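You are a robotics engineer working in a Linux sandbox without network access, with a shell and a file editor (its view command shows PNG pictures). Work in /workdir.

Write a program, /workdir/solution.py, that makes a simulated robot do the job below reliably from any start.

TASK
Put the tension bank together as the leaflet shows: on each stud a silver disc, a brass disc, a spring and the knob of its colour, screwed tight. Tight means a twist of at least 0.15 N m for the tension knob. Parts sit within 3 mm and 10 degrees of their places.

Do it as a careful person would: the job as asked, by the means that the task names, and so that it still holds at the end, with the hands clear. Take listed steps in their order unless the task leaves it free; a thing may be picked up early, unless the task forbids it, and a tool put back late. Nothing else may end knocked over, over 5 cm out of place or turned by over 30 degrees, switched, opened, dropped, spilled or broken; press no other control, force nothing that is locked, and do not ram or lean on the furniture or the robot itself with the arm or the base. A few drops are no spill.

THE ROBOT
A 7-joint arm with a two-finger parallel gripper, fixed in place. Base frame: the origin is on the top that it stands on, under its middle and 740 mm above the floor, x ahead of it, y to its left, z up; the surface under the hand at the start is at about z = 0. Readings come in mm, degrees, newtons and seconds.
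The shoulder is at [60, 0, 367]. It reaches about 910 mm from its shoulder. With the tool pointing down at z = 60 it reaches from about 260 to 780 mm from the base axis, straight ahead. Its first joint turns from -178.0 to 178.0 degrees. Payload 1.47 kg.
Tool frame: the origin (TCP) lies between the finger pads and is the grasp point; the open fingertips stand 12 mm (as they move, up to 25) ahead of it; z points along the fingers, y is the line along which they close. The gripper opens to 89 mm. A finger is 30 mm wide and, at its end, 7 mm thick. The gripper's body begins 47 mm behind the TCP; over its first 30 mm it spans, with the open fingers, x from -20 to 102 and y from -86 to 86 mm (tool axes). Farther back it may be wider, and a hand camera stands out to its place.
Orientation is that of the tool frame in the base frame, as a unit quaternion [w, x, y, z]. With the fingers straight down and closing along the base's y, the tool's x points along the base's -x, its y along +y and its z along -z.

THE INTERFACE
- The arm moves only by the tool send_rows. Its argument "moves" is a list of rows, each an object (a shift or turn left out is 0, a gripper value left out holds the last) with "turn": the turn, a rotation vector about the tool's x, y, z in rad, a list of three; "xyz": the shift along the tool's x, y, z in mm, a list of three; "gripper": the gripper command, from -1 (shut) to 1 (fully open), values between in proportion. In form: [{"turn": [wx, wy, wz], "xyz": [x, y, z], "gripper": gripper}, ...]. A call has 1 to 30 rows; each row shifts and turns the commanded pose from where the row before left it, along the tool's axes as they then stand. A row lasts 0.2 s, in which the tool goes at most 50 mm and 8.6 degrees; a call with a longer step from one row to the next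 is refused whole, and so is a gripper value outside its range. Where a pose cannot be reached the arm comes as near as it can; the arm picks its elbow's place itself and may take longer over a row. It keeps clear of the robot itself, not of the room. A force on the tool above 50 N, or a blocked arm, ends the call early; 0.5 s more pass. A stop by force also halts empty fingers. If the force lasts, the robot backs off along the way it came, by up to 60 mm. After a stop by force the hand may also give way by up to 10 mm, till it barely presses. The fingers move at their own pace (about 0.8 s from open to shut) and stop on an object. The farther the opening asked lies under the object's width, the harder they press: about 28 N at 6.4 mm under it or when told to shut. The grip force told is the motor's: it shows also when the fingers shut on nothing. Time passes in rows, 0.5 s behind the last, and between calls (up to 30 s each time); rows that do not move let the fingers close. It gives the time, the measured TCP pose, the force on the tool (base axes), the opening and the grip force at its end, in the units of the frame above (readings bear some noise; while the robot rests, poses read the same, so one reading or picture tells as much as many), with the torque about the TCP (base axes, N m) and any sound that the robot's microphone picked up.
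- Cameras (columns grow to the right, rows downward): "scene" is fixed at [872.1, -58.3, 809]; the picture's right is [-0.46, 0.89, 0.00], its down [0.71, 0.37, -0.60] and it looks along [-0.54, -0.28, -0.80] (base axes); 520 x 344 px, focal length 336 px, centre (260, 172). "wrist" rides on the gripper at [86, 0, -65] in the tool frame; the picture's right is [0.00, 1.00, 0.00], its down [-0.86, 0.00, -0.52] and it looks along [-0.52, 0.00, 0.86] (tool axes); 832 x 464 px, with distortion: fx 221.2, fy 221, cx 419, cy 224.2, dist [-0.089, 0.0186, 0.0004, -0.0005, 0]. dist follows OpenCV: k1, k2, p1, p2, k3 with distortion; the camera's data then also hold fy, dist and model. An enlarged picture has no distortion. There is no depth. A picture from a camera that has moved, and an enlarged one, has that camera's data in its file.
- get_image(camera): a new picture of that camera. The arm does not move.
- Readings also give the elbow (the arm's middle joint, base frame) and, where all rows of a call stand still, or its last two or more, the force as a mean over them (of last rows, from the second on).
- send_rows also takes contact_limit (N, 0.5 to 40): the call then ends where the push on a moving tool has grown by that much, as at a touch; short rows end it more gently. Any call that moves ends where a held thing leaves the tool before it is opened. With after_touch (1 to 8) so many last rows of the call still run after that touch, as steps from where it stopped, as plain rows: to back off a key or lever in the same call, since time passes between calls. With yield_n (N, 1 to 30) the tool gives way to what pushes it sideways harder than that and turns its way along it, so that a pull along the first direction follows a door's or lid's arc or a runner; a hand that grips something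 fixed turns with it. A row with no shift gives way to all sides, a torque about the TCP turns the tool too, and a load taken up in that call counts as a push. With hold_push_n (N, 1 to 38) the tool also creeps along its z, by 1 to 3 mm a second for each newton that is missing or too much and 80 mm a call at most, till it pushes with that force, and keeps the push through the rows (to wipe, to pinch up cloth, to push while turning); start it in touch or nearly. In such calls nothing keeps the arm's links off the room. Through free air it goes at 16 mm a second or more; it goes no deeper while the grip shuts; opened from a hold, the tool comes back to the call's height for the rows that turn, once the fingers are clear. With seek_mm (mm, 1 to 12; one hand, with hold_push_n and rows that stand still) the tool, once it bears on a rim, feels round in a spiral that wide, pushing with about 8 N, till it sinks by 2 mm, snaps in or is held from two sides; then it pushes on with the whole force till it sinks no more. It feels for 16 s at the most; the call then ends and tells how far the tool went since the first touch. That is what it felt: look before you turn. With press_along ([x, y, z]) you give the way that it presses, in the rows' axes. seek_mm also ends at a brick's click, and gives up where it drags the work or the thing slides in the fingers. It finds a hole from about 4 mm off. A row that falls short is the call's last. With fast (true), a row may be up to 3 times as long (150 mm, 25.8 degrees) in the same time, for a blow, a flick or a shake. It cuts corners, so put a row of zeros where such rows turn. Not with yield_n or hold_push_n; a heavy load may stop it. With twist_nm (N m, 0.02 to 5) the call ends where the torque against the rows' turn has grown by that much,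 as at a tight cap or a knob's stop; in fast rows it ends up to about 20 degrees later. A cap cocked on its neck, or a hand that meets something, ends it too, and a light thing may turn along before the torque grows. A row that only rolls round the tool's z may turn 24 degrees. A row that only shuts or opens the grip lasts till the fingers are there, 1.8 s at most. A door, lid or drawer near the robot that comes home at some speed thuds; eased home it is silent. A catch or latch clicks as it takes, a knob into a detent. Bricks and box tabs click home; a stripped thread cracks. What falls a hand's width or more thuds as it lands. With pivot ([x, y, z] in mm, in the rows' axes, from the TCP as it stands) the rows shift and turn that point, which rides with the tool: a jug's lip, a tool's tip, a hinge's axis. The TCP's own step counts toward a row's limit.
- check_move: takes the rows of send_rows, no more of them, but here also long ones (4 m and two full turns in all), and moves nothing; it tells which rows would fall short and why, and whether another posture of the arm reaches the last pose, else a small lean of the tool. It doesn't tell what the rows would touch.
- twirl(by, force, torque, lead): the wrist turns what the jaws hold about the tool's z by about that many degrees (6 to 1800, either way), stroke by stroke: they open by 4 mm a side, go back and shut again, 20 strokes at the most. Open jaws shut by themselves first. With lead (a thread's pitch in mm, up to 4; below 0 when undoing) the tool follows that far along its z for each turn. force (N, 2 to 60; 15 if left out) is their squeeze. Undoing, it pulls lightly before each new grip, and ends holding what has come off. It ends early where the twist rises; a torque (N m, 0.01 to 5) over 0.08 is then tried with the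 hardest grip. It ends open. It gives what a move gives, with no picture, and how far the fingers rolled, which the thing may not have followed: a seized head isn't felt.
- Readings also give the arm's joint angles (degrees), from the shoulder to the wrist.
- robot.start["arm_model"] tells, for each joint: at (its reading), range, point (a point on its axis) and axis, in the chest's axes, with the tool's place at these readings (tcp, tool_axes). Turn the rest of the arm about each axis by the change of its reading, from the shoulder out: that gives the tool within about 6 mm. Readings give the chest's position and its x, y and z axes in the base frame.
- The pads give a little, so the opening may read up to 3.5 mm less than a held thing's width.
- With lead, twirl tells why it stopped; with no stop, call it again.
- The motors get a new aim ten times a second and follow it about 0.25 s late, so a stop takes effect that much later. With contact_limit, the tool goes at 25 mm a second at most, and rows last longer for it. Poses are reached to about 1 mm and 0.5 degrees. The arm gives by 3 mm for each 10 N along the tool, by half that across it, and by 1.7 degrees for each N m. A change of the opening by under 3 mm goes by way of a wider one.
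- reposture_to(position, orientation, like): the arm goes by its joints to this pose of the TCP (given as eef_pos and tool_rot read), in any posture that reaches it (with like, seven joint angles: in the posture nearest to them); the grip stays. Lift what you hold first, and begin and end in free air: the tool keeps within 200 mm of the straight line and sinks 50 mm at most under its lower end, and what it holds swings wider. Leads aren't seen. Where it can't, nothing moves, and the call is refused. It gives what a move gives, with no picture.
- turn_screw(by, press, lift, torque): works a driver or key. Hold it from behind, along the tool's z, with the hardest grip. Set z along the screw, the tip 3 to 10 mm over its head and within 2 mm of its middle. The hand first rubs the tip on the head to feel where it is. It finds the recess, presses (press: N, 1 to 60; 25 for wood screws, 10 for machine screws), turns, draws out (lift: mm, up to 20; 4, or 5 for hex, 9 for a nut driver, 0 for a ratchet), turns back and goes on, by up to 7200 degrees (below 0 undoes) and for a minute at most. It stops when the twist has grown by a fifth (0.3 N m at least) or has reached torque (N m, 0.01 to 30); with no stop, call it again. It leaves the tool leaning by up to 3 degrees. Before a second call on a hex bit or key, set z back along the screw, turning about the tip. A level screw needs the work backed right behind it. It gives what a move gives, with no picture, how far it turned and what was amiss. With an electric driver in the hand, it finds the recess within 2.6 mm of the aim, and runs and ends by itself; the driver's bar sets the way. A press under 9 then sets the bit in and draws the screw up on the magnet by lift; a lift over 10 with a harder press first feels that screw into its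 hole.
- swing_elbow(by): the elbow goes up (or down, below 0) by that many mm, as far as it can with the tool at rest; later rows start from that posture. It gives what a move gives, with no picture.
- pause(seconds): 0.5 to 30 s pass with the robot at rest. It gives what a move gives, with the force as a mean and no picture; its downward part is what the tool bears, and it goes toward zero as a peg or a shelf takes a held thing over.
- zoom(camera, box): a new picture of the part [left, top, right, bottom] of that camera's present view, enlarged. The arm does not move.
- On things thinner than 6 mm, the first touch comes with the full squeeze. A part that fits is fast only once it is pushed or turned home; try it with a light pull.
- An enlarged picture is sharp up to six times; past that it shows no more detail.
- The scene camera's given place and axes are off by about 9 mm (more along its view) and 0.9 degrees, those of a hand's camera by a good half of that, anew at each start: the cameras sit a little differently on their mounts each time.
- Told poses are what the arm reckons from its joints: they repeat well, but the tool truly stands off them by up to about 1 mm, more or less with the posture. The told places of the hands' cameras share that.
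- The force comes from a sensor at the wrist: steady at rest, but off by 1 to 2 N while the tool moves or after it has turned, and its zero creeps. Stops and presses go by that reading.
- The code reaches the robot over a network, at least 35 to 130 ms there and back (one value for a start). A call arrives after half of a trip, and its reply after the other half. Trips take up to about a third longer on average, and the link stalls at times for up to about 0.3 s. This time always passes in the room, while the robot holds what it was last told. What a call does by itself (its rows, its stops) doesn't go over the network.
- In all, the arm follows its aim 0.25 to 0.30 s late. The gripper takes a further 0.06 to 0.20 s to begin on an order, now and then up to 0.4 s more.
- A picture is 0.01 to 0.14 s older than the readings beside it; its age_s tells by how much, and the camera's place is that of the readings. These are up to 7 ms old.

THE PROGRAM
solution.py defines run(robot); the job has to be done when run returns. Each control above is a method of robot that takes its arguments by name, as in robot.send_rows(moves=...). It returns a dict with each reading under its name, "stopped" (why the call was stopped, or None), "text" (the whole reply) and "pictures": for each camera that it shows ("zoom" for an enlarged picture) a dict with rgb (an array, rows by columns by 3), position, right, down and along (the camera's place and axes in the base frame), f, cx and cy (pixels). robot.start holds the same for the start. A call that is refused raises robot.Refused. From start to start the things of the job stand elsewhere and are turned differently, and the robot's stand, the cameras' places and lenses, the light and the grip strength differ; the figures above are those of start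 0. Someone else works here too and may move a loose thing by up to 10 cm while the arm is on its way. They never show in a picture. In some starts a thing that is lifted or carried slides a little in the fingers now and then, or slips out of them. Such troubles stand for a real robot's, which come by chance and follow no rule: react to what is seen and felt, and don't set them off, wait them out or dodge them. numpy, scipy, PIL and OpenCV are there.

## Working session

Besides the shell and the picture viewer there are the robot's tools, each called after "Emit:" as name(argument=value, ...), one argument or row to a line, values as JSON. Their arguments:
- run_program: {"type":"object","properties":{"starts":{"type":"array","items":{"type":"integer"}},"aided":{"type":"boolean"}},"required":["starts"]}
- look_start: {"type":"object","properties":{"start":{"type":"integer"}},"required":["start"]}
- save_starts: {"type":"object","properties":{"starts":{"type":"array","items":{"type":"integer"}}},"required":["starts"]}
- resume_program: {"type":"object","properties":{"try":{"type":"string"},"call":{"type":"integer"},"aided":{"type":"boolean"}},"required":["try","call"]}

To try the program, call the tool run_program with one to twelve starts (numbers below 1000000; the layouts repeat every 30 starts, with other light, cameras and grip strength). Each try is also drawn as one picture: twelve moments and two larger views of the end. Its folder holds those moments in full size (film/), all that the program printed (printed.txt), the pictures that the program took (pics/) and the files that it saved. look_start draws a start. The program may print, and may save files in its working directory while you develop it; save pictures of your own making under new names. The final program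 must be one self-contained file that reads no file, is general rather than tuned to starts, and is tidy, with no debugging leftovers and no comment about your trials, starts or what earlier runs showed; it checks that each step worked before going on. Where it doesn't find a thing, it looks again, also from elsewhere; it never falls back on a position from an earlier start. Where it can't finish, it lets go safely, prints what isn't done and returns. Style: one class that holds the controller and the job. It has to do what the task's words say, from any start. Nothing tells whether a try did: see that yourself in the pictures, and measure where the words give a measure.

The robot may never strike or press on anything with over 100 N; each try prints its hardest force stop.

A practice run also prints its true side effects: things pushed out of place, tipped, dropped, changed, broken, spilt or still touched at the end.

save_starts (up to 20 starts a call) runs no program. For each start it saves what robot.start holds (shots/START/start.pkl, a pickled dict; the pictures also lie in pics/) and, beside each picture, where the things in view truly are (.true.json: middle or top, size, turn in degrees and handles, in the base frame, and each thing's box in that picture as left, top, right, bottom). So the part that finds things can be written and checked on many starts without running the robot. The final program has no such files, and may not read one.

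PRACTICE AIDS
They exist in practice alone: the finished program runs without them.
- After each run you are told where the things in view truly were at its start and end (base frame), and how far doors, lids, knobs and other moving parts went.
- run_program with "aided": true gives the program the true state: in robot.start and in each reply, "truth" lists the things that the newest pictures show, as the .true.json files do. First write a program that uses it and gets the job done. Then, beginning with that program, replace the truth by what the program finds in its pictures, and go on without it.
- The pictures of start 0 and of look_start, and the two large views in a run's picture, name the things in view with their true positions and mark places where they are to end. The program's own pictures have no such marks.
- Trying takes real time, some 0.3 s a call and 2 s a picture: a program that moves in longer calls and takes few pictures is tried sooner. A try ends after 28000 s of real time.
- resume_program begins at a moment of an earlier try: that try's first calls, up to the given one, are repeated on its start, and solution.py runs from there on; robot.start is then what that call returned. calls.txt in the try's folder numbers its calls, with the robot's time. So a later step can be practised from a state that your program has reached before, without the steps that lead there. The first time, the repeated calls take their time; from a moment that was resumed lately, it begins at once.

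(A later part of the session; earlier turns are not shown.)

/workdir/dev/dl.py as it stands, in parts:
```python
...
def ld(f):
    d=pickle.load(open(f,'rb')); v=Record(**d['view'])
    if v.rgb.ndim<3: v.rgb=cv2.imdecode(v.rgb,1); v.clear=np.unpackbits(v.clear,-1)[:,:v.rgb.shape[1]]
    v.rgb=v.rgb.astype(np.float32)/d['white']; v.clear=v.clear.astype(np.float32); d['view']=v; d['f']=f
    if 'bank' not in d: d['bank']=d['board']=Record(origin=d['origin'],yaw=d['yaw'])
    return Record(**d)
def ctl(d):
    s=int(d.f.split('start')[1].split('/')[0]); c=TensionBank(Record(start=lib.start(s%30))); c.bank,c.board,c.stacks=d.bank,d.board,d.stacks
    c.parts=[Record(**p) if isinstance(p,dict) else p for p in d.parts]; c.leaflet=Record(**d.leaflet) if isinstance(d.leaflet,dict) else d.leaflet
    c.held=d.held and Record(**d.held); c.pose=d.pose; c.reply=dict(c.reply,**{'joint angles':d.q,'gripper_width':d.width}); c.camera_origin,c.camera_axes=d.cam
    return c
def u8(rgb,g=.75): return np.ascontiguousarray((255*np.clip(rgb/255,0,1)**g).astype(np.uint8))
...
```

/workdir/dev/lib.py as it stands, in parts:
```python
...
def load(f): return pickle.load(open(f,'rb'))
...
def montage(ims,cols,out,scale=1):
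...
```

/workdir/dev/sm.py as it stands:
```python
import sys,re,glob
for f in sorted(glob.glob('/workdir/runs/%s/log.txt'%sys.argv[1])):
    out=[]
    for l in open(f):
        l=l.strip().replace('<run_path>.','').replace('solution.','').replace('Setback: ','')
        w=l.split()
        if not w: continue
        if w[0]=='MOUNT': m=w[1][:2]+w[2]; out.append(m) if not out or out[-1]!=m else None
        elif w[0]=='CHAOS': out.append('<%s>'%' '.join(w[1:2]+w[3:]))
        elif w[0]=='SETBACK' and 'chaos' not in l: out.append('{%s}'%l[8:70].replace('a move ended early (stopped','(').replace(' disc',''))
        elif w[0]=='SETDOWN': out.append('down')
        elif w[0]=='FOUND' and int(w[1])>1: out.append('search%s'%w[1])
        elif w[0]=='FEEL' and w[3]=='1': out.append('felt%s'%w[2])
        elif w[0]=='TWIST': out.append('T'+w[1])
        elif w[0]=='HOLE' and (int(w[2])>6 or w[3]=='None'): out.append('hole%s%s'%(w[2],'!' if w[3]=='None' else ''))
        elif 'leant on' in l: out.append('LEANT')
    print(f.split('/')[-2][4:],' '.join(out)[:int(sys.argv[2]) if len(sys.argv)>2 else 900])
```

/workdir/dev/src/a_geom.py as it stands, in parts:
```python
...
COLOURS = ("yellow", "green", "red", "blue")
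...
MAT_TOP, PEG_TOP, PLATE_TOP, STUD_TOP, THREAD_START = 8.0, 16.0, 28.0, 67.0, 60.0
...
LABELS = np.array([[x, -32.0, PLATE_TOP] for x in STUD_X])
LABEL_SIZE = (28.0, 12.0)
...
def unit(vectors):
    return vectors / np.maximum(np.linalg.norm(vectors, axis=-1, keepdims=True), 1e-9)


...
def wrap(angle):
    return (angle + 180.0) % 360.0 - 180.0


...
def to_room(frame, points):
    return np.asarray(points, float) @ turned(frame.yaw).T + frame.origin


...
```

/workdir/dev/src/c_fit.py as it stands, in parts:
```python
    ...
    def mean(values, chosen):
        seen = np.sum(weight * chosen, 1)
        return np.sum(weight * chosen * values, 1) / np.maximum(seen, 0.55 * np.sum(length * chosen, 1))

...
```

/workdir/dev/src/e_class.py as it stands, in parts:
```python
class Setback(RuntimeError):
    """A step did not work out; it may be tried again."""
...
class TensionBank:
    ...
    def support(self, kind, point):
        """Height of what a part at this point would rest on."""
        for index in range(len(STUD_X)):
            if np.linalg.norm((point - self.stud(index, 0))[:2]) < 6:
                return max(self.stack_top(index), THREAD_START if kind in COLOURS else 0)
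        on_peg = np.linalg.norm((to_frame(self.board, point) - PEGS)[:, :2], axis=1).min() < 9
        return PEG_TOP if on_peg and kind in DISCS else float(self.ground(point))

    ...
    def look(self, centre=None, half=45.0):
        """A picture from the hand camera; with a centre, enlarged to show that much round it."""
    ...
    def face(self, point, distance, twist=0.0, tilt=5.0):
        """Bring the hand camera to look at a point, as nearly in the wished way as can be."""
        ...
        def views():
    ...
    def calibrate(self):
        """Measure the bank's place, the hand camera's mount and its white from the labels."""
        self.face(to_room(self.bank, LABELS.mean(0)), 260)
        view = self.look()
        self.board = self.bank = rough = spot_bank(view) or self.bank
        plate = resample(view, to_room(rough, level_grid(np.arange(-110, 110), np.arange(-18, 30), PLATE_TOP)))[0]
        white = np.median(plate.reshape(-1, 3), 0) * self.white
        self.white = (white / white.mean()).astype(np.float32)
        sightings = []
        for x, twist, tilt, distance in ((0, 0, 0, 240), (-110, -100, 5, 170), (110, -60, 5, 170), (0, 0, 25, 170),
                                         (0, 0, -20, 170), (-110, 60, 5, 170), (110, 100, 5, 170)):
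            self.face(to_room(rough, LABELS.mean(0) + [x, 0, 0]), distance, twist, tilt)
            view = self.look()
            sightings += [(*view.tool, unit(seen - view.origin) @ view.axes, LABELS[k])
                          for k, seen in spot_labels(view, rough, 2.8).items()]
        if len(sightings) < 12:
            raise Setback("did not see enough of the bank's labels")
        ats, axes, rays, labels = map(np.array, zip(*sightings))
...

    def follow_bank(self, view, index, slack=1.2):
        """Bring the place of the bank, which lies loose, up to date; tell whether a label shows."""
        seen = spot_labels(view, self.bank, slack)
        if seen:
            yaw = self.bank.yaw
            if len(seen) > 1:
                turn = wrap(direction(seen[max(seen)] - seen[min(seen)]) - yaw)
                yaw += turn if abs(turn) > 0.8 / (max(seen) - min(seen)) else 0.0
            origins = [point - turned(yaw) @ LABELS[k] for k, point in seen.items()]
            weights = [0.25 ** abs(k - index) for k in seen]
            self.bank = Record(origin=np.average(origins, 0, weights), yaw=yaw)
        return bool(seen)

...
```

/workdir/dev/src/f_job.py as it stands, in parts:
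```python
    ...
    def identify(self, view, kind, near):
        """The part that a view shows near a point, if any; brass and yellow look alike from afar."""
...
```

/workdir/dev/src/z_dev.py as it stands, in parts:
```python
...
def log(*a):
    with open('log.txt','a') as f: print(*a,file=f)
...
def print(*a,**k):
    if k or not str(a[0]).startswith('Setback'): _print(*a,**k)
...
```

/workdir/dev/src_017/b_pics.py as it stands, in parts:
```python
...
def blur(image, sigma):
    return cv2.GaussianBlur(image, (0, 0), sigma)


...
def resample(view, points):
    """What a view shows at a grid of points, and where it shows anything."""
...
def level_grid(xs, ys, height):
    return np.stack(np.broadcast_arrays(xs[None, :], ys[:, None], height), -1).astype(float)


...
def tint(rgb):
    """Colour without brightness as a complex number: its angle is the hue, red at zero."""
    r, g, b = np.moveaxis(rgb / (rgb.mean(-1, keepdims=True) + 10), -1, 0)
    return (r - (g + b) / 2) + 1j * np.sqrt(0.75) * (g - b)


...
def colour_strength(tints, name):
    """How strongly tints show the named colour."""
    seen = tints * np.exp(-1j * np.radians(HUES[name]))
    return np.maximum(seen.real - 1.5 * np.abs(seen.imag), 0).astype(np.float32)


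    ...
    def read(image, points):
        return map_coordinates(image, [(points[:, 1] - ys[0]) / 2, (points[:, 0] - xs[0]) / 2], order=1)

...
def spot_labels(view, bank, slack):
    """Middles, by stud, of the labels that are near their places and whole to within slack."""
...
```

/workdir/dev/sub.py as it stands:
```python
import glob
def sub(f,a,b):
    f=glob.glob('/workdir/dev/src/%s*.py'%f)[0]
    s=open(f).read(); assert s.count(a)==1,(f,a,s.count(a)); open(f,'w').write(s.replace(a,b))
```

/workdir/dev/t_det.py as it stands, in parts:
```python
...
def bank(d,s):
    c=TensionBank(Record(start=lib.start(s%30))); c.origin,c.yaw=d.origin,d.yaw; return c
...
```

```bash
cd /workdir && export OMP_NUM_THREADS=1 OPENBLAS_NUM_THREADS=1 && python3 - <<'E'
exec(open('dev/dl.py').read())
d=ld('runs/017_start19/v037.pkl'); C=ctl(d); print(d.centre,C.support('silver',d.centre))
_f=fit_part
def fit_part(*a,**k):
    r=_f(*a,**k); print(a[2],a[3],'->',r.centre,r.axis,'%.2f'%r.score); return r
p=C.identify(d.view,'silver',d.centre)
p=C.identify(d.view,'silver',np.array([342,344.5,30.5]))
E
```

```text
[342.53 344.6   36.31] 28.0
[342.06 344.06  30.4 ] [-0. -0. -1.] -> [341.18 344.34  30.4 ] [-0. -0. -1.] 0.31
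[340.07 344.07  30.5 ] [0. 0. 1.] -> [340.89 344.35  30.5 ] [-0.  0.  1.] 0.27
[340.38 346.42  34.36] [-0.26  0.26 -0.93] -> [340.37 345.7   34.36] [-0.16  0.05 -0.99] 0.34
[340.53 344.6   36.31] [0.37 0.   0.93] -> [341.64 344.35  36.31] [ 0.1  -0.13  0.99] 0.40
[340.38 344.42  34.36] [-0.14 -0.35 -0.93] -> [341.55 344.46  34.36] [-0.31 -0.24 -0.92] 0.37
[342.53 346.6   36.31] [-0.14 -0.35  0.93] -> [341.63 344.35  36.31] [ 0.07 -0.13  0.99] 0.40
[341.99 344.49  30.4 ] [-0. -0. -1.] -> [341.2  344.37  30.4 ] [ 0. -0. -1.] 0.30
[340.  344.5  30.5] [0. 0. 1.] -> [340.98 344.4   30.5 ] [-0.  0.  1.] 0.26
[340.3  344.84  34.36] [-0.37  0.   -0.93] -> [341.05 344.97  34.36] [-0.18  0.06 -0.98] 0.12
[340.46 345.02  36.31] [ 0.35 -0.14  0.93] -> [341.67 344.36  36.31] [ 0.11 -0.12  0.99] 0.37
[342.3  346.84  34.36] [ 0.14  0.35 -0.93] -> [341.53 344.51  34.36] [-0.12  0.1  -0.99] 0.30
[342.46 345.02  36.31] [-0.26 -0.26  0.93] -> [341.64 344.33  36.31] [ 0.07 -0.12  0.99] 0.40
```

Emit:
run_program(
  starts=[79,89,64,66,67,68,71,73,75,70],
  aided=true,
)

```text
start 79: the program ran to its end; ended at 871 s after 614 calls; force stops 0; side effects: none; picture: runs/018_start79/film.png
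truly, at the start (base frame, mm): lower tension disc middle [200.0, 420.0, 19.0], turned 0.0 degrees; upper tension disc middle [590.0, 420.0, 19.0], turned 0.0 degrees; cone spring middle [510.0, 225.0, 16.0], turned -43.0 degrees; lower tension disc middle [135.0, 420.0, 19.0], turned 0.0 degrees; upper tension disc middle [655.0, 420.0, 19.0], turned 0.0 degrees; cone spring middle [290.0, 156.0, 16.0], turned -124.0 degrees; lower tension disc middle [200.0, 355.0, 19.0], turned 0.0 degrees; upper tension disc middle [590.0, 355.0, 19.0], turned 0.0 degrees; cone spring middle [84.0, 454.0, 16.0], turned -105.0 degrees; lower tension disc middle [135.0, 355.0, 19.0], turned 0.0 degrees; upper tension disc middle [655.0, 355.0, 19.0], turned 0.0 degrees; cone spring middle [260.0, 233.0, 16.0], turned -81.0 degrees; tension knob middle [369.0, 258.0, 16.0], turned -19.0 degrees; tension knob middle [355.0, 180.0, 16.0], turned -137.0 degrees; tension knob middle [692.0, 127.0, 8.0], turned 2.0 degrees; tension knob middle [689.0, 536.0, 8.0], turned 0.0 degrees
truly, at the end (base frame, mm): cone spring middle [428.0, 335.0, 46.0], turned -26.0 degrees; upper tension disc middle [428.0, 334.0, 36.0], turned 4.0 degrees; lower tension disc middle [493.0, 335.0, 31.0], turned -34.0 degrees; lower tension disc middle [427.0, 335.0, 31.0], turned -30.0 degrees; upper tension disc middle [493.0, 334.0, 36.0], turned -149.0 degrees; tension knob middle [428.0, 335.0, 68.0], turned -89.0 degrees; tension knob middle [493.0, 335.0, 68.0], turned -34.0 degrees; tension bank middle [395.0, 335.0, 38.0], turned 0.0 degrees; tension bank board middle [395.0, 305.0, 10.0], turned 0.0 degrees; tension bank leaflet middle [394.0, 584.0, 133.0], turned -1.0 degrees
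The tension bank is assembled and tight.

start 89: the program ran to its end; ended at 286 s after 151 calls; force stops 0; side effects: none; picture: runs/018_start89/film.png
truly, at the start (base frame, mm): lower tension disc middle [200.0, 420.0, 19.0], turned 0.0 degrees; upper tension disc middle [590.0, 420.0, 19.0], turned 0.0 degrees; cone spring middle [62.0, 300.0, 16.0], turned -30.0 degrees; lower tension disc middle [135.0, 420.0, 19.0], turned 0.0 degrees; upper tension disc middle [655.0, 420.0, 19.0], turned 0.0 degrees; cone spring middle [266.0, 263.0, 16.0], turned -148.0 degrees; lower tension disc middle [200.0, 355.0, 19.0], turned 0.0 degrees; upper tension disc middle [590.0, 355.0, 19.0], turned 0.0 degrees; cone spring middle [167.0, 309.0, 16.0], turned -31.0 degrees; lower tension disc middle [135.0, 355.0, 19.0], turned 0.0 degrees; upper tension disc middle [655.0, 355.0, 19.0], turned 0.0 degrees; cone spring middle [255.0, 170.0, 16.0], turned -176.0 degrees; tension knob middle [351.0, 176.0, 16.0], turned -165.0 degrees; tension knob middle [567.0, 170.0, 16.0], turned 105.0 degrees; tension knob middle [707.0, 487.0, 14.0], turned -176.0 degrees; tension knob middle [751.0, 233.0, 16.0], turned 19.0 degrees
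truly, at the end (base frame, mm): lower tension disc middle [297.0, 355.0, 34.0], turned -34.0 degrees; upper tension disc middle [590.0, 420.0, 19.0], turned 0.0 degrees; cone spring middle [62.0, 300.0, 16.0], turned -30.0 degrees; lower tension disc middle [363.0, 335.0, 31.0], turned -24.0 degrees; upper tension disc middle [655.0, 420.0, 19.0], turned 0.0 degrees; cone spring middle [266.0, 263.0, 16.0], turned -148.0 degrees; lower tension disc middle [428.0, 335.0, 31.0], turned -31.0 degrees; upper tension disc middle [590.0, 355.0, 19.0], turned 0.0 degrees; cone spring middle [167.0, 309.0, 16.0], turned -31.0 degrees; lower tension disc middle [298.0, 334.0, 31.0], turned -17.0 degrees; upper tension disc middle [655.0, 355.0, 19.0], turned 0.0 degrees; cone spring middle [255.0, 170.0, 16.0], turned -176.0 degrees; tension knob middle [351.0, 176.0, 16.0], turned -165.0 degrees; tension knob middle [567.0, 170.0, 16.0], turned 105.0 degrees; tension knob middle [707.0, 487.0, 14.0], turned -176.0 degrees; tension knob middle [751.0, 233.0, 16.0], turned 19.0 degrees
ABORTED

start 64: the program ran to its end; ended at 1374 s after 919 calls; force stops 0; side effects: none; picture: runs/018_start64/film.png
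truly, at the start (base frame, mm): lower tension disc middle [550.0, -420.0, 19.0], turned 180.0 degrees; upper tension disc middle [160.0, -420.0, 19.0], turned 180.0 degrees; cone spring middle [572.0, -155.0, 16.0], turned 117.0 degrees; lower tension disc middle [615.0, -420.0, 19.0], turned 180.0 degrees; upper tension disc middle [95.0, -420.0, 19.0], turned 180.0 degrees; cone spring middle [442.0, -404.0, 16.0], turned -12.0 degrees; lower tension disc middle [550.0, -355.0, 19.0], turned 180.0 degrees; cone spring middle [426.0, -192.0, 16.0], turned 122.0 degrees; lower tension disc middle [615.0, -355.0, 19.0], turned 180.0 degrees; cone spring middle [337.0, -163.0, 16.0], turned -153.0 degrees; tension knob middle [278.0, -194.0, 16.0], turned -13.0 degrees; tension bank board middle [355.0, -305.0, 10.0], turned 180.0 degrees; tension bank middle [355.0, -335.0, 38.0], turned 180.0 degrees
truly, at the end (base frame, mm): lower tension disc middle [257.0, -335.0, 31.0], turned 75.0 degrees; upper tension disc middle [452.0, -335.0, 36.0], turned 167.0 degrees; cone spring middle [388.0, -336.0, 46.0], turned 89.0 degrees; lower tension disc middle [452.0, -335.0, 31.0], turned 137.0 degrees; upper tension disc middle [387.0, -336.0, 36.0], turned 172.0 degrees; cone spring middle [257.0, -336.0, 46.0], turned 75.0 degrees; lower tension disc middle [387.0, -335.0, 31.0], turned 135.0 degrees; upper tension disc middle [257.0, -335.0, 36.0], turned 165.0 degrees; cone spring middle [453.0, -336.0, 46.0], turned 117.0 degrees; lower tension disc middle [323.0, -335.0, 31.0], turned 28.0 degrees; upper tension disc middle [323.0, -336.0, 36.0], turned 156.0 degrees; cone spring middle [323.0, -336.0, 46.0], turned -164.0 degrees; tension knob middle [453.0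, -335.0, 68.0], turned 81.0 degrees; tension knob middle [388.0, -335.0, 68.0], turned -31.0 degrees; tension knob middle [323.0, -335.0, 68.0], turned -23.0 degrees; tension knob middle [258.0, -335.0, 68.0], turned 139.0 degrees
The tension bank is assembled and tight.

start 66: the program ran to its end; ended at 968 s after 676 calls; force stops 0; side effects: none; picture: runs/018_start66/film.png
truly, at the start (base frame, mm): lower tension disc middle [403.0, 191.0, 19.0], turned -45.0 degrees; upper tension disc middle [679.0, -85.0, 19.0], turned -45.0 degrees; cone spring middle [439.0, -74.0, 16.0], turned 176.0 degrees; lower tension disc middle [357.0, 237.0, 19.0], turned -45.0 degrees; upper tension disc middle [725.0, -131.0, 19.0], turned -45.0 degrees; cone spring middle [454.0, -126.0, 16.0], turned 81.0 degrees; lower tension disc middle [357.0, 145.0, 19.0], turned -45.0 degrees; upper tension disc middle [633.0, -131.0, 19.0], turned -45.0 degrees; cone spring middle [320.0, 301.0, 16.0], turned 136.0 degrees; lower tension disc middle [311.0, 191.0, 19.0], turned -45.0 degrees; upper tension disc middle [679.0, -177.0, 19.0], turned -45.0 degrees; cone spring middle [193.0, 182.0, 16.0], turned -43.0 degrees; tension knob middle [689.0, -292.0, 16.0], turned 57.0 degrees; tension knob middle [598.0, -338.0, 16.0], turned -125.0 degrees; tension knob middle [585.0, 52.0, 16.0], turned 84.0 degrees; tension knob middle [555.0, -209.0, 16.0], turned -11.0 degrees
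truly, at the end (base frame, mm): lower tension disc middle [550.0, -76.0, 31.0], turned 13.0 degrees; upper tension disc middle [412.0, 62.0, 36.0], turned -30.0 degrees; cone spring middle [458.0, 16.0, 46.0], turned 114.0 degrees; lower tension disc middle [504.0, -31.0, 31.0], turned -18.0 degrees; upper tension disc middle [550.0, -76.0, 36.0], turned -44.0 degrees; cone spring middle [413.0, 62.0, 46.0], turned 111.0 degrees; lower tension disc middle [458.0, 15.0, 31.0], turned -76.0 degrees; upper tension disc middle [458.0, 16.0, 36.0], turned -31.0 degrees; cone spring middle [505.0, -30.0, 46.0], turned 81.0 degrees; lower tension disc middle [412.0, 62.0, 31.0], turned -69.0 degrees; upper tension disc middle [504.0, -30.0, 36.0], turned -33.0 degrees; cone spring middle [551.0, -76.0, 46.0], turned -76.0 degrees; tension knob middle [412.0, 62.0, 68.0], turned 90.0 degrees; tension knob middle [458.0, 16.0, 68.0], turned -92.0 degrees; tension knob middle [504.0, -30.0, 68.0], turned 72.0 degrees; tension knob middle [550.0, -76.0, 68.0], turned 6.0 degrees
The tension bank is assembled and tight.

start 67: the program ran to its end; ended at 1140 s after 746 calls; force stops 0; side effects: none; picture: runs/018_start67/film.png
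truly, at the start (base frame, mm): lower tension disc middle [550.0, -420.0, 19.0], turned 180.0 degrees; upper tension disc middle [160.0, -420.0, 19.0], turned 180.0 degrees; cone spring middle [336.0, -433.0, 16.0], turned -2.0 degrees; lower tension disc middle [615.0, -420.0, 19.0], turned 180.0 degrees; upper tension disc middle [95.0, -420.0, 19.0], turned 180.0 degrees; cone spring middle [496.0, -420.0, 16.0], turned -119.0 degrees; lower tension disc middle [550.0, -355.0, 19.0], turned 180.0 degrees; upper tension disc middle [160.0, -355.0, 19.0], turned 180.0 degrees; cone spring middle [683.0, -364.0, 16.0], turned -67.0 degrees; lower tension disc middle [615.0, -355.0, 19.0], turned 180.0 degrees; upper tension disc middle [95.0, -355.0, 19.0], turned 180.0 degrees; cone spring middle [417.0, -151.0, 16.0], turned -34.0 degrees; tension knob middle [42.0, -484.0, 8.0], turned -157.0 degrees; tension knob middle [291.0, -423.0, 16.0], turned -46.0 degrees; tension knob middle [382.0, -248.0, 16.0], turned -160.0 degrees; tension knob middle [134.0, -187.0, 16.0], turned -123.0 degrees
truly, at the end (base frame, mm): lower tension disc middle [258.0, -335.0, 31.0], turned 122.0 degrees; upper tension disc middle [323.0, -335.0, 36.0], turned 157.0 degrees; cone spring middle [453.0, -336.0, 46.0], turned 12.0 degrees; lower tension disc middle [322.0, -335.0, 31.0], turned 123.0 degrees; upper tension disc middle [257.0, -336.0, 36.0], turned 165.0 degrees; cone spring middle [388.0, -336.0, 46.0], turned -114.0 degrees; lower tension disc middle [388.0, -335.0, 31.0], turned 179.0 degrees; upper tension disc middle [387.0, -335.0, 36.0], turned 165.0 degrees; cone spring middle [256.0, -336.0, 46.0], turned -93.0 degrees; lower tension disc middle [452.0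, -335.0, 31.0], turned 128.0 degrees; upper tension disc middle [452.0, -335.0, 36.0], turned -155.0 degrees; cone spring middle [323.0, -336.0, 46.0], turned -75.0 degrees; tension knob middle [452.0, -335.0, 68.0], turned 95.0 degrees; tension knob middle [387.0, -335.0, 68.0], turned -32.0 degrees; tension knob middle [322.0, -335.0, 68.0], turned -176.0 degrees; tension knob middle [257.0, -335.0, 68.0], turned -164.0 degrees
The tension bank is assembled and tight.

start 68: the program ran to its end; ended at 908 s after 597 calls; force stops 0; side effects: none; picture: runs/018_start68/film.png
truly, at the start (base frame, mm): lower tension disc middle [250.0, 420.0, 19.0], turned 0.0 degrees; upper tension disc middle [640.0, 420.0, 19.0], turned 0.0 degrees; cone spring middle [433.0, 178.0, 16.0], turned 76.0 degrees; lower tension disc middle [185.0, 420.0, 19.0], turned 0.0 degrees; upper tension disc middle [705.0, 420.0, 19.0], turned 0.0 degrees; cone spring middle [123.0, 455.0, 16.0], turned 51.0 degrees; lower tension disc middle [250.0, 355.0, 19.0], turned 0.0 degrees; upper tension disc middle [640.0, 355.0, 19.0], turned 0.0 degrees; cone spring middle [304.0, 240.0, 16.0], turned 69.0 degrees; lower tension disc middle [185.0, 355.0, 19.0], turned 0.0 degrees; upper tension disc middle [705.0, 355.0, 19.0], turned 0.0 degrees; cone spring middle [486.0, 226.0, 16.0], turned 41.0 degrees; tension knob middle [667.0, 286.0, 16.0], turned 159.0 degrees; tension knob middle [755.0, 210.0, 16.0], turned 15.0 degrees; tension knob middle [546.0, 204.0, 16.0], turned 28.0 degrees; tension knob middle [499.0, 422.0, 16.0], turned 80.0 degrees
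truly, at the end (base frame, mm): lower tension disc middle [478.0, 335.0, 31.0], turned -29.0 degrees; upper tension disc middle [413.0, 335.0, 36.0], turned 6.0 degrees; cone spring middle [413.0, 336.0, 46.0], turned 94.0 degrees; lower tension disc middle [413.0, 335.0, 31.0], turned -36.0 degrees; upper tension disc middle [580.0, 341.0, 23.0], turned 69.0 degrees; cone spring middle [123.0, 455.0, 16.0], turned 51.0 degrees; lower tension disc middle [543.0, 335.0, 31.0], turned -29.0 degrees; upper tension disc middle [477.0, 335.0, 36.0], turned 8.0 degrees; cone spring middle [477.0, 336.0, 46.0], turned 71.0 degrees; lower tension disc middle [347.0, 335.0, 31.0], turned -26.0 degrees; upper tension disc middle [348.0, 335.0, 36.0], turned 21.0 degrees; cone spring middle [348.0, 336.0, 46.0], turned 71.0 degrees; tension knob middle [348.0, 335.0, 68.0], turned -174.0 degrees; tension knob middle [413.0, 335.0, 68.0], turned -10.0 degrees; tension knob middle [478.0, 335.0, 68.0], turned -41.0 degrees; tension knob middle [499.0, 422.0, 16.0], turned 80.0 degrees
Not done: no brass disc on the blue stud; no spring on the blue stud; no blue knob on the blue stud

start 71: the program ran to its end; ended at 70 s after 57 calls; force stops 0; side effects: none; picture: runs/018_start71/film.png
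truly, at the start (base frame, mm): lower tension disc middle [250.0, 420.0, 19.0], turned 0.0 degrees; upper tension disc middle [640.0, 420.0, 19.0], turned 0.0 degrees; cone spring middle [399.0, 127.0, 8.0], turned -60.0 degrees; lower tension disc middle [185.0, 420.0, 19.0], turned 0.0 degrees; upper tension disc middle [705.0, 420.0, 19.0], turned 0.0 degrees; cone spring middle [376.0, 415.0, 16.0], turned -23.0 degrees; lower tension disc middle [250.0, 355.0, 19.0], turned 0.0 degrees; upper tension disc middle [640.0, 355.0, 19.0], turned 0.0 degrees; cone spring middle [138.0, 478.0, 8.0], turned -5.0 degrees; lower tension disc middle [185.0, 355.0, 19.0], turned 0.0 degrees; upper tension disc middle [705.0, 355.0, 19.0], turned 0.0 degrees; cone spring middle [212.0, 275.0, 16.0], turned 47.0 degrees; tension knob middle [491.0, 438.0, 16.0], turned 69.0 degrees; tension knob middle [482.0, 232.0, 16.0], turned 120.0 degrees; tension knob middle [733.0, 285.0, 16.0], turned -66.0 degrees; tension knob middle [568.0, 444.0, 16.0], turned 55.0 degrees
truly, at the end (base frame, mm): upper tension disc middle [640.0, 420.0, 19.0], turned 0.0 degrees; cone spring middle [399.0, 127.0, 8.0], turned -60.0 degrees; lower tension disc middle [185.0, 420.0, 19.0], turned 0.0 degrees; upper tension disc middle [705.0, 420.0, 19.0], turned 0.0 degrees; upper tension disc middle [640.0, 355.0, 19.0], turned 0.0 degrees; cone spring middle [138.0, 478.0, 8.0], turned -5.0 degrees; upper tension disc middle [705.0, 355.0, 19.0], turned 0.0 degrees; tension knob middle [491.0, 438.0, 16.0], turned 69.0 degrees; tension knob middle [482.0, 232.0, 16.0], turned 120.0 degrees; tension knob middle [733.0, 285.0, 16.0], turned -66.0 degrees; tension knob middle [568.0,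 444.0, 16.0], turned 55.0 degrees; tension bank board middle [445.0, 305.0, 10.0], turned 0.0 degrees; tension bank middle [445.0, 335.0, 38.0], turned 0.0 degrees; tension bank leaflet middle [419.0, 587.0, 133.0], turned 2.0 degrees
Not done: the bank was not found, so nothing is assembled.

start 73: the program ran to its end; ended at 321 s after 187 calls; force stops 0; side effects: none; picture: runs/018_start73/film.png
truly, at the start (base frame, mm): lower tension disc middle [250.0, 420.0, 19.0], turned 0.0 degrees; upper tension disc middle [640.0, 420.0, 19.0], turned 0.0 degrees; cone spring middle [195.0, 290.0, 16.0], turned 156.0 degrees; lower tension disc middle [185.0, 420.0, 19.0], turned 0.0 degrees; upper tension disc middle [705.0, 420.0, 19.0], turned 0.0 degrees; cone spring middle [270.0, 179.0, 16.0], turned -141.0 degrees; lower tension disc middle [250.0, 355.0, 19.0], turned 0.0 degrees; upper tension disc middle [640.0, 355.0, 19.0], turned 0.0 degrees; cone spring middle [524.0, 186.0, 16.0], turned 115.0 degrees; lower tension disc middle [185.0, 355.0, 19.0], turned 0.0 degrees; upper tension disc middle [705.0, 355.0, 19.0], turned 0.0 degrees; tension knob middle [574.0, 419.0, 16.0], turned -93.0 degrees; tension knob middle [355.0, 251.0, 16.0], turned 142.0 degrees; tension knob middle [414.0, 175.0, 16.0], turned -47.0 degrees; tension knob middle [529.0, 455.0, 16.0], turned -1.0 degrees; tension bank board middle [445.0, 305.0, 10.0], turned 0.0 degrees
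truly, at the end (base frame, mm): lower tension disc middle [347.0, 335.0, 31.0], turned -108.0 degrees; cone spring middle [195.0, 290.0, 16.0], turned 156.0 degrees; lower tension disc middle [413.0, 335.0, 31.0], turned 11.0 degrees; cone spring middle [270.0, 179.0, 16.0], turned -141.0 degrees; lower tension disc middle [477.0, 335.0, 31.0], turned -25.0 degrees; cone spring middle [524.0, 186.0, 16.0], turned 115.0 degrees; lower tension disc middle [374.0, 341.0, 33.0], turned -39.0 degrees; upper tension disc middle [705.0, 355.0, 19.0], turned 0.0 degrees; cone spring middle [123.0, 455.0, 16.0], turned 14.0 degrees; tension knob middle [355.0, 251.0, 16.0], turned 142.0 degrees; tension knob middle [414.0, 175.0, 16.0], turned -47.0 degrees; tension bank middle [445.0, 335.0, 38.0], turned 0.0 degrees; tension bank board middle [445.0, 305.0, 10.0], turned 0.0 degrees; tension bank leaflet middle [502.0, 587.0, 133.0], turned 0.0 degrees
ABORTED

start 75: the program ran to its end; ended at 940 s after 690 calls; force stops 0; side effects: none; picture: runs/018_start75/film.png
truly, at the start (base frame, mm): lower tension disc middle [250.0, 420.0, 19.0], turned 0.0 degrees; upper tension disc middle [640.0, 420.0, 19.0], turned 0.0 degrees; cone spring middle [134.0, 444.0, 16.0], turned 179.0 degrees; lower tension disc middle [185.0, 420.0, 19.0], turned 0.0 degrees; upper tension disc middle [705.0, 420.0, 19.0], turned 0.0 degrees; cone spring middle [326.0, 452.0, 16.0], turned -87.0 degrees; lower tension disc middle [250.0, 355.0, 19.0], turned 0.0 degrees; upper tension disc middle [640.0, 355.0, 19.0], turned 0.0 degrees; cone spring middle [362.0, 133.0, 8.0], turned -140.0 degrees; lower tension disc middle [185.0, 355.0, 19.0], turned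 0.0 degrees; upper tension disc middle [705.0, 355.0, 19.0], turned 0.0 degrees; cone spring middle [135.0, 480.0, 8.0], turned 104.0 degrees; tension knob middle [660.0, 106.0, 8.0], turned 63.0 degrees; tension knob middle [568.0, 151.0, 16.0], turned -167.0 degrees; tension knob middle [524.0, 213.0, 16.0], turned 110.0 degrees; tension knob middle [689.0, 272.0, 16.0], turned -68.0 degrees
truly, at the end (base frame, mm): lower tension disc middle [412.0, 334.0, 31.0], turned -28.0 degrees; upper tension disc middle [413.0, 334.0, 36.0], turned -1.0 degrees; cone spring middle [347.0, 336.0, 46.0], turned 162.0 degrees; lower tension disc middle [477.0, 335.0, 31.0], turned -131.0 degrees; upper tension disc middle [477.0, 334.0, 36.0], turned -2.0 degrees; cone spring middle [412.0, 336.0, 46.0], turned -113.0 degrees; lower tension disc middle [542.0, 334.0, 31.0], turned -24.0 degrees; upper tension disc middle [542.0, 334.0, 36.0], turned 5.0 degrees; cone spring middle [542.0, 336.0, 46.0], turned -167.0 degrees; lower tension disc middle [347.0, 335.0, 31.0], turned -27.0 degrees; upper tension disc middle [347.0, 335.0, 36.0], turned 21.0 degrees; cone spring middle [478.0, 335.0, 46.0], turned 61.0 degrees; tension knob middle [347.0, 335.0, 68.0], turned 99.0 degrees; tension knob middle [412.0, 335.0, 68.0], turned 179.0 degrees; tension knob middle [477.0, 334.0, 68.0], turned 123.0 degrees; tension knob middle [542.0, 334.0, 68.0], turned -62.0 degrees
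The tension bank is assembled and tight.

start 70: the program ran to its end; ended at 763 s after 568 calls; force stops 0; side effects: none; picture: runs/018_start70/film.png
truly, at the start (base frame, mm): lower tension disc middle [686.0, 92.0, 19.0], turned -135.0 degrees; upper tension disc middle [410.0, -184.0, 19.0], turned -135.0 degrees; cone spring middle [460.0, 146.0, 16.0], turned 19.0 degrees; lower tension disc middle [732.0, 138.0, 19.0], turned -135.0 degrees; upper tension disc middle [364.0, -230.0, 19.0], turned -135.0 degrees; cone spring middle [263.0, 113.0, 8.0], turned -88.0 degrees; lower tension disc middle [640.0, 138.0, 19.0], turned -135.0 degrees; upper tension disc middle [364.0, -138.0, 19.0], turned -135.0 degrees; cone spring middle [398.0, 151.0, 16.0], turned -167.0 degrees; lower tension disc middle [686.0, 184.0, 19.0], turned -135.0 degrees; upper tension disc middle [318.0, -184.0, 19.0], turned -135.0 degrees; cone spring middle [502.0, 324.0, 8.0], turned 46.0 degrees; tension knob middle [436.0, -375.0, 8.0], turned -1.0 degrees; tension knob middle [198.0, -171.0, 16.0], turned 38.0 degrees; tension knob middle [453.0, 84.0, 16.0], turned 167.0 degrees; tension knob middle [287.0, -45.0, 16.0], turned -79.0 degrees
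truly, at the end (base frame, mm): lower tension disc middle [557.0, 83.0, 31.0], turned -95.0 degrees; upper tension disc middle [465.0, -9.0, 36.0], turned -150.0 degrees; cone spring middle [558.0, 83.0, 46.0], turned 77.0 degrees; lower tension disc middle [465.0, -9.0, 31.0], turned 167.0 degrees; upper tension disc middle [511.0, 37.0, 36.0], turned -141.0 degrees; cone spring middle [465.0, -10.0, 46.0], turned -114.0 degrees; lower tension disc middle [419.0, -55.0, 31.0], turned 160.0 degrees; upper tension disc middle [419.0, -55.0, 36.0], turned -140.0 degrees; cone spring middle [512.0, 36.0, 46.0], turned 163.0 degrees; lower tension disc middle [511.0, 37.0, 31.0], turned 168.0 degrees; upper tension disc middle [557.0, 83.0, 36.0], turned -36.0 degrees; cone spring middle [420.0, -55.0, 46.0], turned -30.0 degrees; tension knob middle [557.0, 83.0, 68.0], turned 56.0 degrees; tension knob middle [511.0, 37.0, 68.0], turned 95.0 degrees; tension knob middle [465.0, -9.0, 68.0], turned -168.0 degrees; tension knob middle [419.0, -55.0, 68.0], turned -77.0 degrees
The tension bank is assembled and tight.
```

```bash
cd /workdir; python3 dev/sm.py '018*' 800; grep -v "^  #" runs/018_start71/log.txt | cut -c1-140 | head -30
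```

```text
start64 si0 <drop> si0 down si0 down si0 si1 <drop> search10 si1 si2 si3 {found no way to take a silver} si3 {found no way to take a silver} si3 down si3 down si3 br0 <stud 2> felt2 search5 br0 br1 br2 br3 sp0 sp1 sp2 <stud 3> felt3 search5 sp2 sp3 <drop> search7 sp3 ye0 <drop> ye0 {a yellow knob has moved} ye0 {a yellow knob has moved} ye0 {a yellow knob has moved} ye0 {found no way to take a yellow knob} ye0 {found no way to take a yellow knob} ye0 {found no way to take a yellow knob} ye0 {found no way to take a yellow knob} ye0 hole7 gr1 hole12! re2 bl3
start66 si0 <drop> si0 si1 <drop> search9 si1 si2 <stud 3> si2 si3 down si3 down si3 down si3 br0 br1 <stud 2> felt2 search5 br1 br2 br3 sp0 sp1 sp2 sp3 ye0 gr1 re2 bl3
start67 si0 si1 <drop> si1 si2 si3 <drop> si3 {found no way to take a silver} si3 {a silver has moved} si3 br0 <drop> br0 {found no way to take a brass} br0 {found no way to take a brass} br0 br1 <stud 0> br1 {a yellow knob is not where it was} br1 br2 {what looked like a brass is a yellow knob} br2 br3 felt0 search5 sp0 <drop> sp0 sp1 sp2 down sp2 sp3 ye0 <drop> ye0 {a yellow knob has moved} ye0 {a yellow knob has moved} ye0 {found no way to take a yellow knob} ye0 {found no way to take a yellow knob} ye0 {found no way to take a yellow knob} ye0 {found no way to take a yellow knob} ye0 {found no way to take a yellow knob} ye0 gr1 re2 bl3 <drop> bl3
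start68 si0 {what looked like a silver is a brass} si0 si1 si2 si3 br0 br1 br2 br3 <drop> br3 {what looked like a brass is a yellow knob} br3 {what looked like a brass is a yellow knob} br3 search20 sp0 sp1 sp2 ye0 <stud 3> search3 ye0 gr1 <drop> search2 gr1 re2 <drop> re2
start70 si0 si1 si2 si3 br0 <drop> br0 br1 br2 br3 sp0 {a spring has moved} sp0 <drop> sp0 sp1 {a spring is not where it was} sp1 sp2 sp3 down sp3 down sp3 ye0 gr1 re2 bl3
start71 {did not see enough of the bank's labels} {did not see enough of the bank's labels} {did not see enough of the bank's labels}
start73 si0 <drop> si0 si1 <drop> si1 si2 <drop> si2 {found no way to take a silver} si2 {found no way to take a silver} si2 {found no way to take a silver} si2 {found no way to take a silver} si2 {found no way to take a silver} si2 {found no way to take a silver} si2 {found no way to take a silver} si2 {found no way to take a silver} si2 {found no way to take a silver} si2 {found no way to take a silver} si2 si3 {found no way to take a silver} si3 {found no way to take a silver} si3 {found no way to take a silver} si3 {found no way to take a silver} si3 {found no way to take a silver} si3 {found no way to take a silver} si3 {found no way to take a silver}
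start75 si0 {what looked like a silver is a brass} si0 <drop> search2 si0 si1 si2 {found no way to take a silver} si2 down si2 down si2 hole7 si3 br0 br1 br2 br3 sp0 sp1 sp2 sp3 <drop> sp3 down sp3 ye0 gr1 <drop> search2 gr1 hole8 re2 bl3
start79 si0 si1 si2 si3 br0 br1 <stud 3> felt3 search5 br1 br2 <stud 1> felt1 search5 br2 br3 <drop> br3 sp0 sp1 sp2 sp3 ye0 gr1 <drop> search2 gr1 hole7 re2 <drop> re2 bl3
start89 si0 {what looked like a silver is a brass} si0 si1 <drop> si1 {found no way to take a silver} si1 {found no way to take a silver} si1 {found no way to take a silver} si1 {found no way to take a silver} si1 {found no way to take a silver} si1 {found no way to take a silver} si1 {found no way to take a silver} si1 {found no way to take a silver} si1 {found no way to take a silver} si1 {found no way to take a silver} si1 {found no way to take a silver} si1 si2 si3 {found no way to take a silver} si3 {found no way to take a silver} si3 {found no way to take a silver} si3 {found no way to take a silver} si3 {found no way to take a silver}
 pic 1 calibrate [407 276 218 38 5]
 pic 2 calibrate [417 276 202 38 0]
 pic 3 calibrate [300 343 129 -53 5]
 pic 4 calibrate [505 325 128 -29 5]
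 pic 5 calibrate [374 242 103 38 25]
 pic 6 calibrate [436 291 144 38 -20]
 pic 7 calibrate [351 239 128 107 5]
 pic 8 calibrate [592 251 129 131 5]
SETBACK <run_path>.Setback: did not see enough of the bank's labels
 pic 9 calibrate [408 275 218 38 5]
 pic 10 calibrate [418 276 202 38 0]
 pic 11 calibrate [302 343 129 -53 5]
 pic 12 calibrate [506 325 129 -29 5]
 pic 13 calibrate [375 243 103 37 25]
 pic 14 calibrate [438 290 144 37 -20]
 pic 15 calibrate [352 240 129 107 5]
 pic 16 calibrate [594 250 128 131 5]
SETBACK <run_path>.Setback: did not see enough of the bank's labels
 pic 17 calibrate [407 276 218 38 5]
 pic 18 calibrate [419 276 202 37 0]
 pic 19 calibrate [303 343 129 -53 5]
 pic 20 calibrate [507 326 129 -29 5]
 pic 21 calibrate [376 243 103 37 25]
 pic 22 calibrate [439 291 144 37 -20]
 pic 23 calibrate [353 240 129 107 5]
 pic 24 calibrate [594 252 129 131 5]
SETBACK <run_path>.Setback: did not see enough of the bank's labels
```

```bash
cd /workdir && export OMP_NUM_THREADS=1 OPENBLAS_NUM_THREADS=1 && python3 - <<'E'
exec(open('dev/dl.py').read())
ims=[]
for n in range(1,9):
    d=ld('runs/018_start71/v%03d.pkl'%n); view=d.view; bank=d.bank
    print(n,bank.origin,bank.yaw,d.white,sorted(spot_labels(view,bank,2.8)),end=' ')
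    steps = np.arange(-26.0, 26.1, 0.25); row=[]
    for index,name in enumerate(COLOURS):
        grid = to_room(bank, level_grid(steps, steps, 0.0) + LABELS[index]); rgb, clear = resample(view, grid)
        strength = blur(colour_strength(tint(rgb), name) * clear, 1.0); level = max(np.percentile(strength, 95), 0.2)
        count, blobs, stats, _ = cv2.connectedComponentsWithStats((strength > level / 2).astype(np.uint8))
        if count>1: b=1+stats[1:,4].argmax(); L,D,A=stats[b,2:]*[.25,.25,.0625]; print('| %.2f %.1f %.1f %.2f'%(level,L,D,A/L/D),end=' ')
        im=u8(rgb); im[~clear]//=2; row.append(im)
    print(); ims.append(np.hstack(row))
montage(ims,2,'dev/m.png',.8)
E
```

```text
1 [445. 336.   0.] 0.0 [1. 1. 1.] [0, 1, 2, 3] | 0.69 25.5 10.8 0.96 | 0.50 25.2 10.0 0.95 | 0.74 25.2 10.0 0.97 | 0.63 25.5 10.5 0.94 
2 [445. 328.   0.] 0.0 [0.99 1.01 1.  ] [0, 1, 2, 3] | 0.67 25.2 10.8 0.95 | 0.51 25.2 9.8 0.97 | 0.77 25.2 10.0 0.98 | 0.60 25.5 10.0 0.98 
3 [445. 328.   0.] 0.0 [0.99 1.01 1.  ] [] | 0.84 24.8 10.5 0.97 | 0.60 25.0 10.0 0.97 | 1.09 20.0 10.2 0.97 
4 [445. 328.   0.] 0.0 [0.99 1.01 1.  ] [] | 0.20 27.0 9.0 0.41 | 0.48 24.0 9.8 0.96 | 0.97 24.2 9.8 0.98 | 0.67 24.5 10.0 0.98 
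5 [445. 328.   0.] 0.0 [0.99 1.01 1.  ] [] | 0.87 24.2 10.2 0.98 | 0.54 24.8 9.8 0.99 | 1.01 24.5 10.0 0.98 | 0.82 24.5 9.8 0.99 
6 [445. 328.   0.] 0.0 [0.99 1.01 1.  ] [2] | 0.71 24.8 10.8 0.95 | 0.46 25.0 9.8 0.98 | 0.87 25.2 10.2 0.99 | 0.61 25.8 10.5 0.99 
7 [445. 328.   0.] 0.0 [0.99 1.01 1.  ] [] | 0.89 24.8 10.2 0.99 | 0.56 24.5 9.8 0.99 | 1.06 24.2 9.8 0.98 | 0.78 24.0 9.8 0.98 
8 [445. 328.   0.] 0.0 [0.99 1.01 1.  ] [2] | 0.29 20.0 11.0 0.70 | 0.88 25.2 10.0 0.99 | 0.73 24.8 10.2 0.95 
```

View /workdir/dev/m.png

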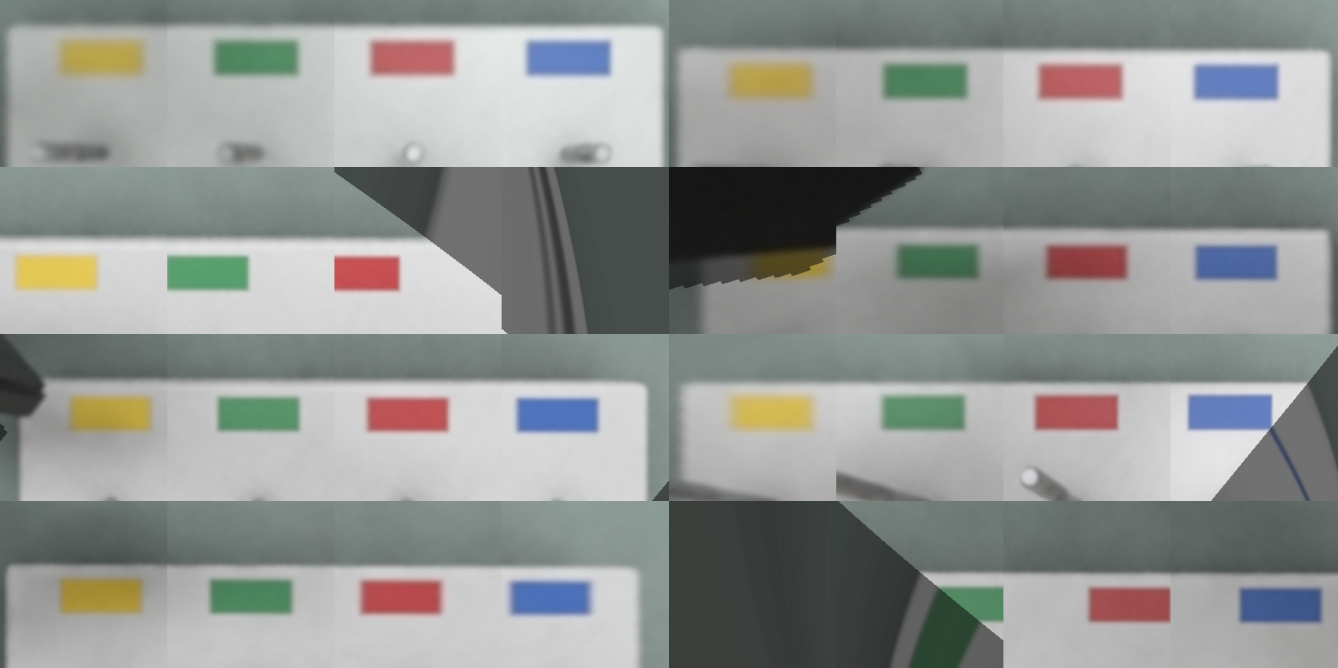

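```bash
cd /workdir && export OMP_NUM_THREADS=1 OPENBLAS_NUM_THREADS=1 && grep -h "^BANK" runs/01[5678]*/log.txt | awk '{print $6,$7,$8}' | tr -d '[]' | python3 -c "
import sys,numpy as np
a=np.loadtxt(sys.stdin); print(a.mean(0).round(1),a.std(0).round(1),a.min(0),a.max(0))"; python3 - <<'E'
exec(open('dev/dl.py').read())
import collections
R=collections.defaultdict(list)
for f in sorted(glob.glob('runs/01[678]*/v*.pkl')):
    d=pickle.load(open(f,'rb'))
    if d['tag'] not in ('calibrate','thread_on'): continue
    if d['tag']=='thread_on' and int(f[-7:-4])%3: continue
    d=ld(f); view=d.view; bank=d.bank; steps = np.arange(-26.0, 26.1, 0.25)
    for index in spot_labels(view,bank,4.5):
        name=COLOURS[index]
        grid = to_room(bank, level_grid(steps, steps, 0.0) + LABELS[index]); rgb, clear = resample(view, grid)
        strength = blur(colour_strength(tint(rgb), name) * clear, 1.0); level = max(np.percentile(strength, 95), 0.2)
        count, blobs, stats, _ = cv2.connectedComponentsWithStats((strength > level / 2).astype(np.uint8))
        b=1+stats[1:,4].argmax(); L,D,A=stats[b,2:]*[.25,.25,.0625]; R[d.tag,index].append((L,D,A/L/D))
for k in sorted(R): print(k,len(R[k]),*np.percentile(R[k],[2,15,50,85,98],axis=0).T)
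E
```

```text
[ 86.1  -0.7 -64.9] [4.5 3.9 5.1] [ 77.  -7. -76.] [ 94.5  10.  -52.8]
('calibrate', 0) 204 [24.27 25.5  26.75 27.5  28.5 ] [10.25 10.75 11.25 11.75 12.23] [0.93 0.94 0.96 0.98 0.99]
('calibrate', 1) 230 [24.   25.25 26.75 27.75 28.75] [ 9.75 10.   10.75 11.25 11.75] [0.93 0.94 0.97 0.99 0.99]
('calibrate', 2) 232 [24.25 25.25 26.5  27.5  28.5 ] [ 9.75 10.25 10.75 11.5  11.75] [0.94 0.96 0.97 0.99 0.99]
('calibrate', 3) 211 [24.3  25.25 26.5  27.62 28.5 ] [ 9.8  10.25 10.75 11.5  11.95] [0.93 0.95 0.97 0.99 0.99]
('thread_on', 0) 47 [27.19 27.25 27.5  27.75 35.57] [11.25 11.5  11.75 12.   17.14] [0.64 0.95 0.99 1.   1.  ]
('thread_on', 1) 65 [27.5  27.5  27.75 28.   28.  ] [11.   11.25 11.5  11.5  11.75] [0.96 0.98 0.98 1.   1.  ]
('thread_on', 2) 82 [27.25 27.5  27.75 28.   28.  ] [11.   11.25 11.5  11.75 11.75] [0.95 0.97 0.99 1.   1.  ]
('thread_on', 3) 55 [27.25 27.5  27.75 27.75 28.  ] [11.25 11.25 11.5  11.5  11.75] [0.96 0.98 0.99 1.   1.  ]
```

```bash
cd /workdir && export OMP_NUM_THREADS=1 OPENBLAS_NUM_THREADS=1 && python3 - <<'E'
exec(open('/workdir/dev/sub.py').read())
s=open('dev/src/e_class.py').read()
a=s.index("        sightings = []\n"); b=s.index("    def follow_bank(")
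s=s[:a]+'''        views = []
        for x, twist, tilt, distance in ((0, 0, 0, 240), (-110, -100, 5, 170), (110, -60, 5, 170), (0, 0, 25, 170),
                                         (0, 0, -20, 170), (-110, 60, 5, 170), (110, 100, 5, 170)):
            self.face(to_room(rough, LABELS.mean(0) + [x, 0, 0]), distance, twist, tilt)
            views.append(self.look())
        for slack in (5.5, 2.5):
            count, error = self.fit_mount(views, slack)
        if count < 12 or error > 0.6:
            raise Setback("the sightings of the labels are too few, or disagree")

    def fit_mount(self, views, slack):
        """Correct the camera's mount and the bank's place; return the number of sightings and their misfit."""
        sightings = []
        for view in views:
            at, axes = view.tool
            view.origin, view.axes = at + axes @ self.camera_origin, axes @ self.camera_axes
            sightings += [(at, axes, unit(seen - view.origin) @ view.axes, LABELS[k])
                          for k, seen in spot_labels(view, self.bank, slack).items()]
        if len(sightings) < 6:
            raise Setback("did not see enough of the bank's labels")
        ats, axes, rays, labels = map(np.array, zip(*sightings))

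        def corrected(change):
            return (self.camera_origin + change[:3],
                    self.camera_axes @ Rotation.from_rotvec(change[3:6], degrees=True).as_matrix(),
                    Record(origin=self.bank.origin + [*change[6:8], 0], yaw=self.bank.yaw + change[8]))

        def misfit(change):
            camera_origin, camera_axes, bank = corrected(change)
            eyes, sights = ats + axes @ camera_origin, (axes @ (rays @ camera_axes.T)[..., None])[..., 0]
            hits = eyes + sights * (PLATE_TOP - eyes[:, 2:]) / sights[:, 2:]
            return np.r_[(hits - to_room(bank, labels))[:, :2].ravel(), 0.02 * change[:3], 0.2 * change[3:6]]

        solution = least_squares(misfit, np.zeros(9), loss="soft_l1", f_scale=0.4)
        self.camera_origin, self.camera_axes, self.bank = corrected(solution.x)
        self.board = self.bank
        return len(sightings), np.median(np.abs(solution.fun))

'''+s[b:]
open('dev/src/e_class.py','w').write(s)
sub('b_pics','''    steps = np.arange(-26.0, 26.1, 0.25)
''','''    steps = np.arange(-22 - 3.5 * slack, 22 + 3.5 * slack, 0.25)
    label_pixels = int(np.prod(LABEL_SIZE) / 0.25 ** 2)
''')
sub('b_pics','level = max(np.percentile(strength, 95), 0.2)','level = max(np.sort(strength, axis=None)[-int(0.4 * label_pixels)], 0.2)')
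E
cat > dev/t_cal.py <<'E'
exec(open('dev/dl.py').read())
for r in sorted(glob.glob('runs/01[5678]*')):
    ds=[ld(r+'/v%03d.pkl'%n) for n in range(2,9)]
    if any(d.tag!='calibrate' for d in ds): print(r,'skip'); continue
    C=ctl(ds[0]); o=[]
    for slack in (5.5,2.5): o.append(C.fit_mount([d.view for d in ds],slack))
    T=[u for d in ds for u in d.truth if u['name']=='tension bank'][0]
    old=[l for l in open(r+'/log.txt') if l.startswith('BANK')]
    print(r[5:],o[0][0],o[1][0],'%.2f'%o[1][1],(C.bank.origin-T['centre'])[:2].round(1),'%.2f'%wrap(C.bank.yaw*4),C.camera_origin.round(1),old and old[0].split(']')[1].split('[')[1])
E
python3 dev/t_cal.py
```

```text
Traceback (most recent call last):
  File "/workdir/dev/t_cal.py", line 7, in <module>
    T=[u for d in ds for u in d.truth if u['name']=='tension bank'][0]
      ~~~~~~~~~~~~~~~~~~~~~~~~~~~~~~~~~~~~~~~~~~~~~~~~~~~~~~~~~~~~~^^^
IndexError: list index out of range
```

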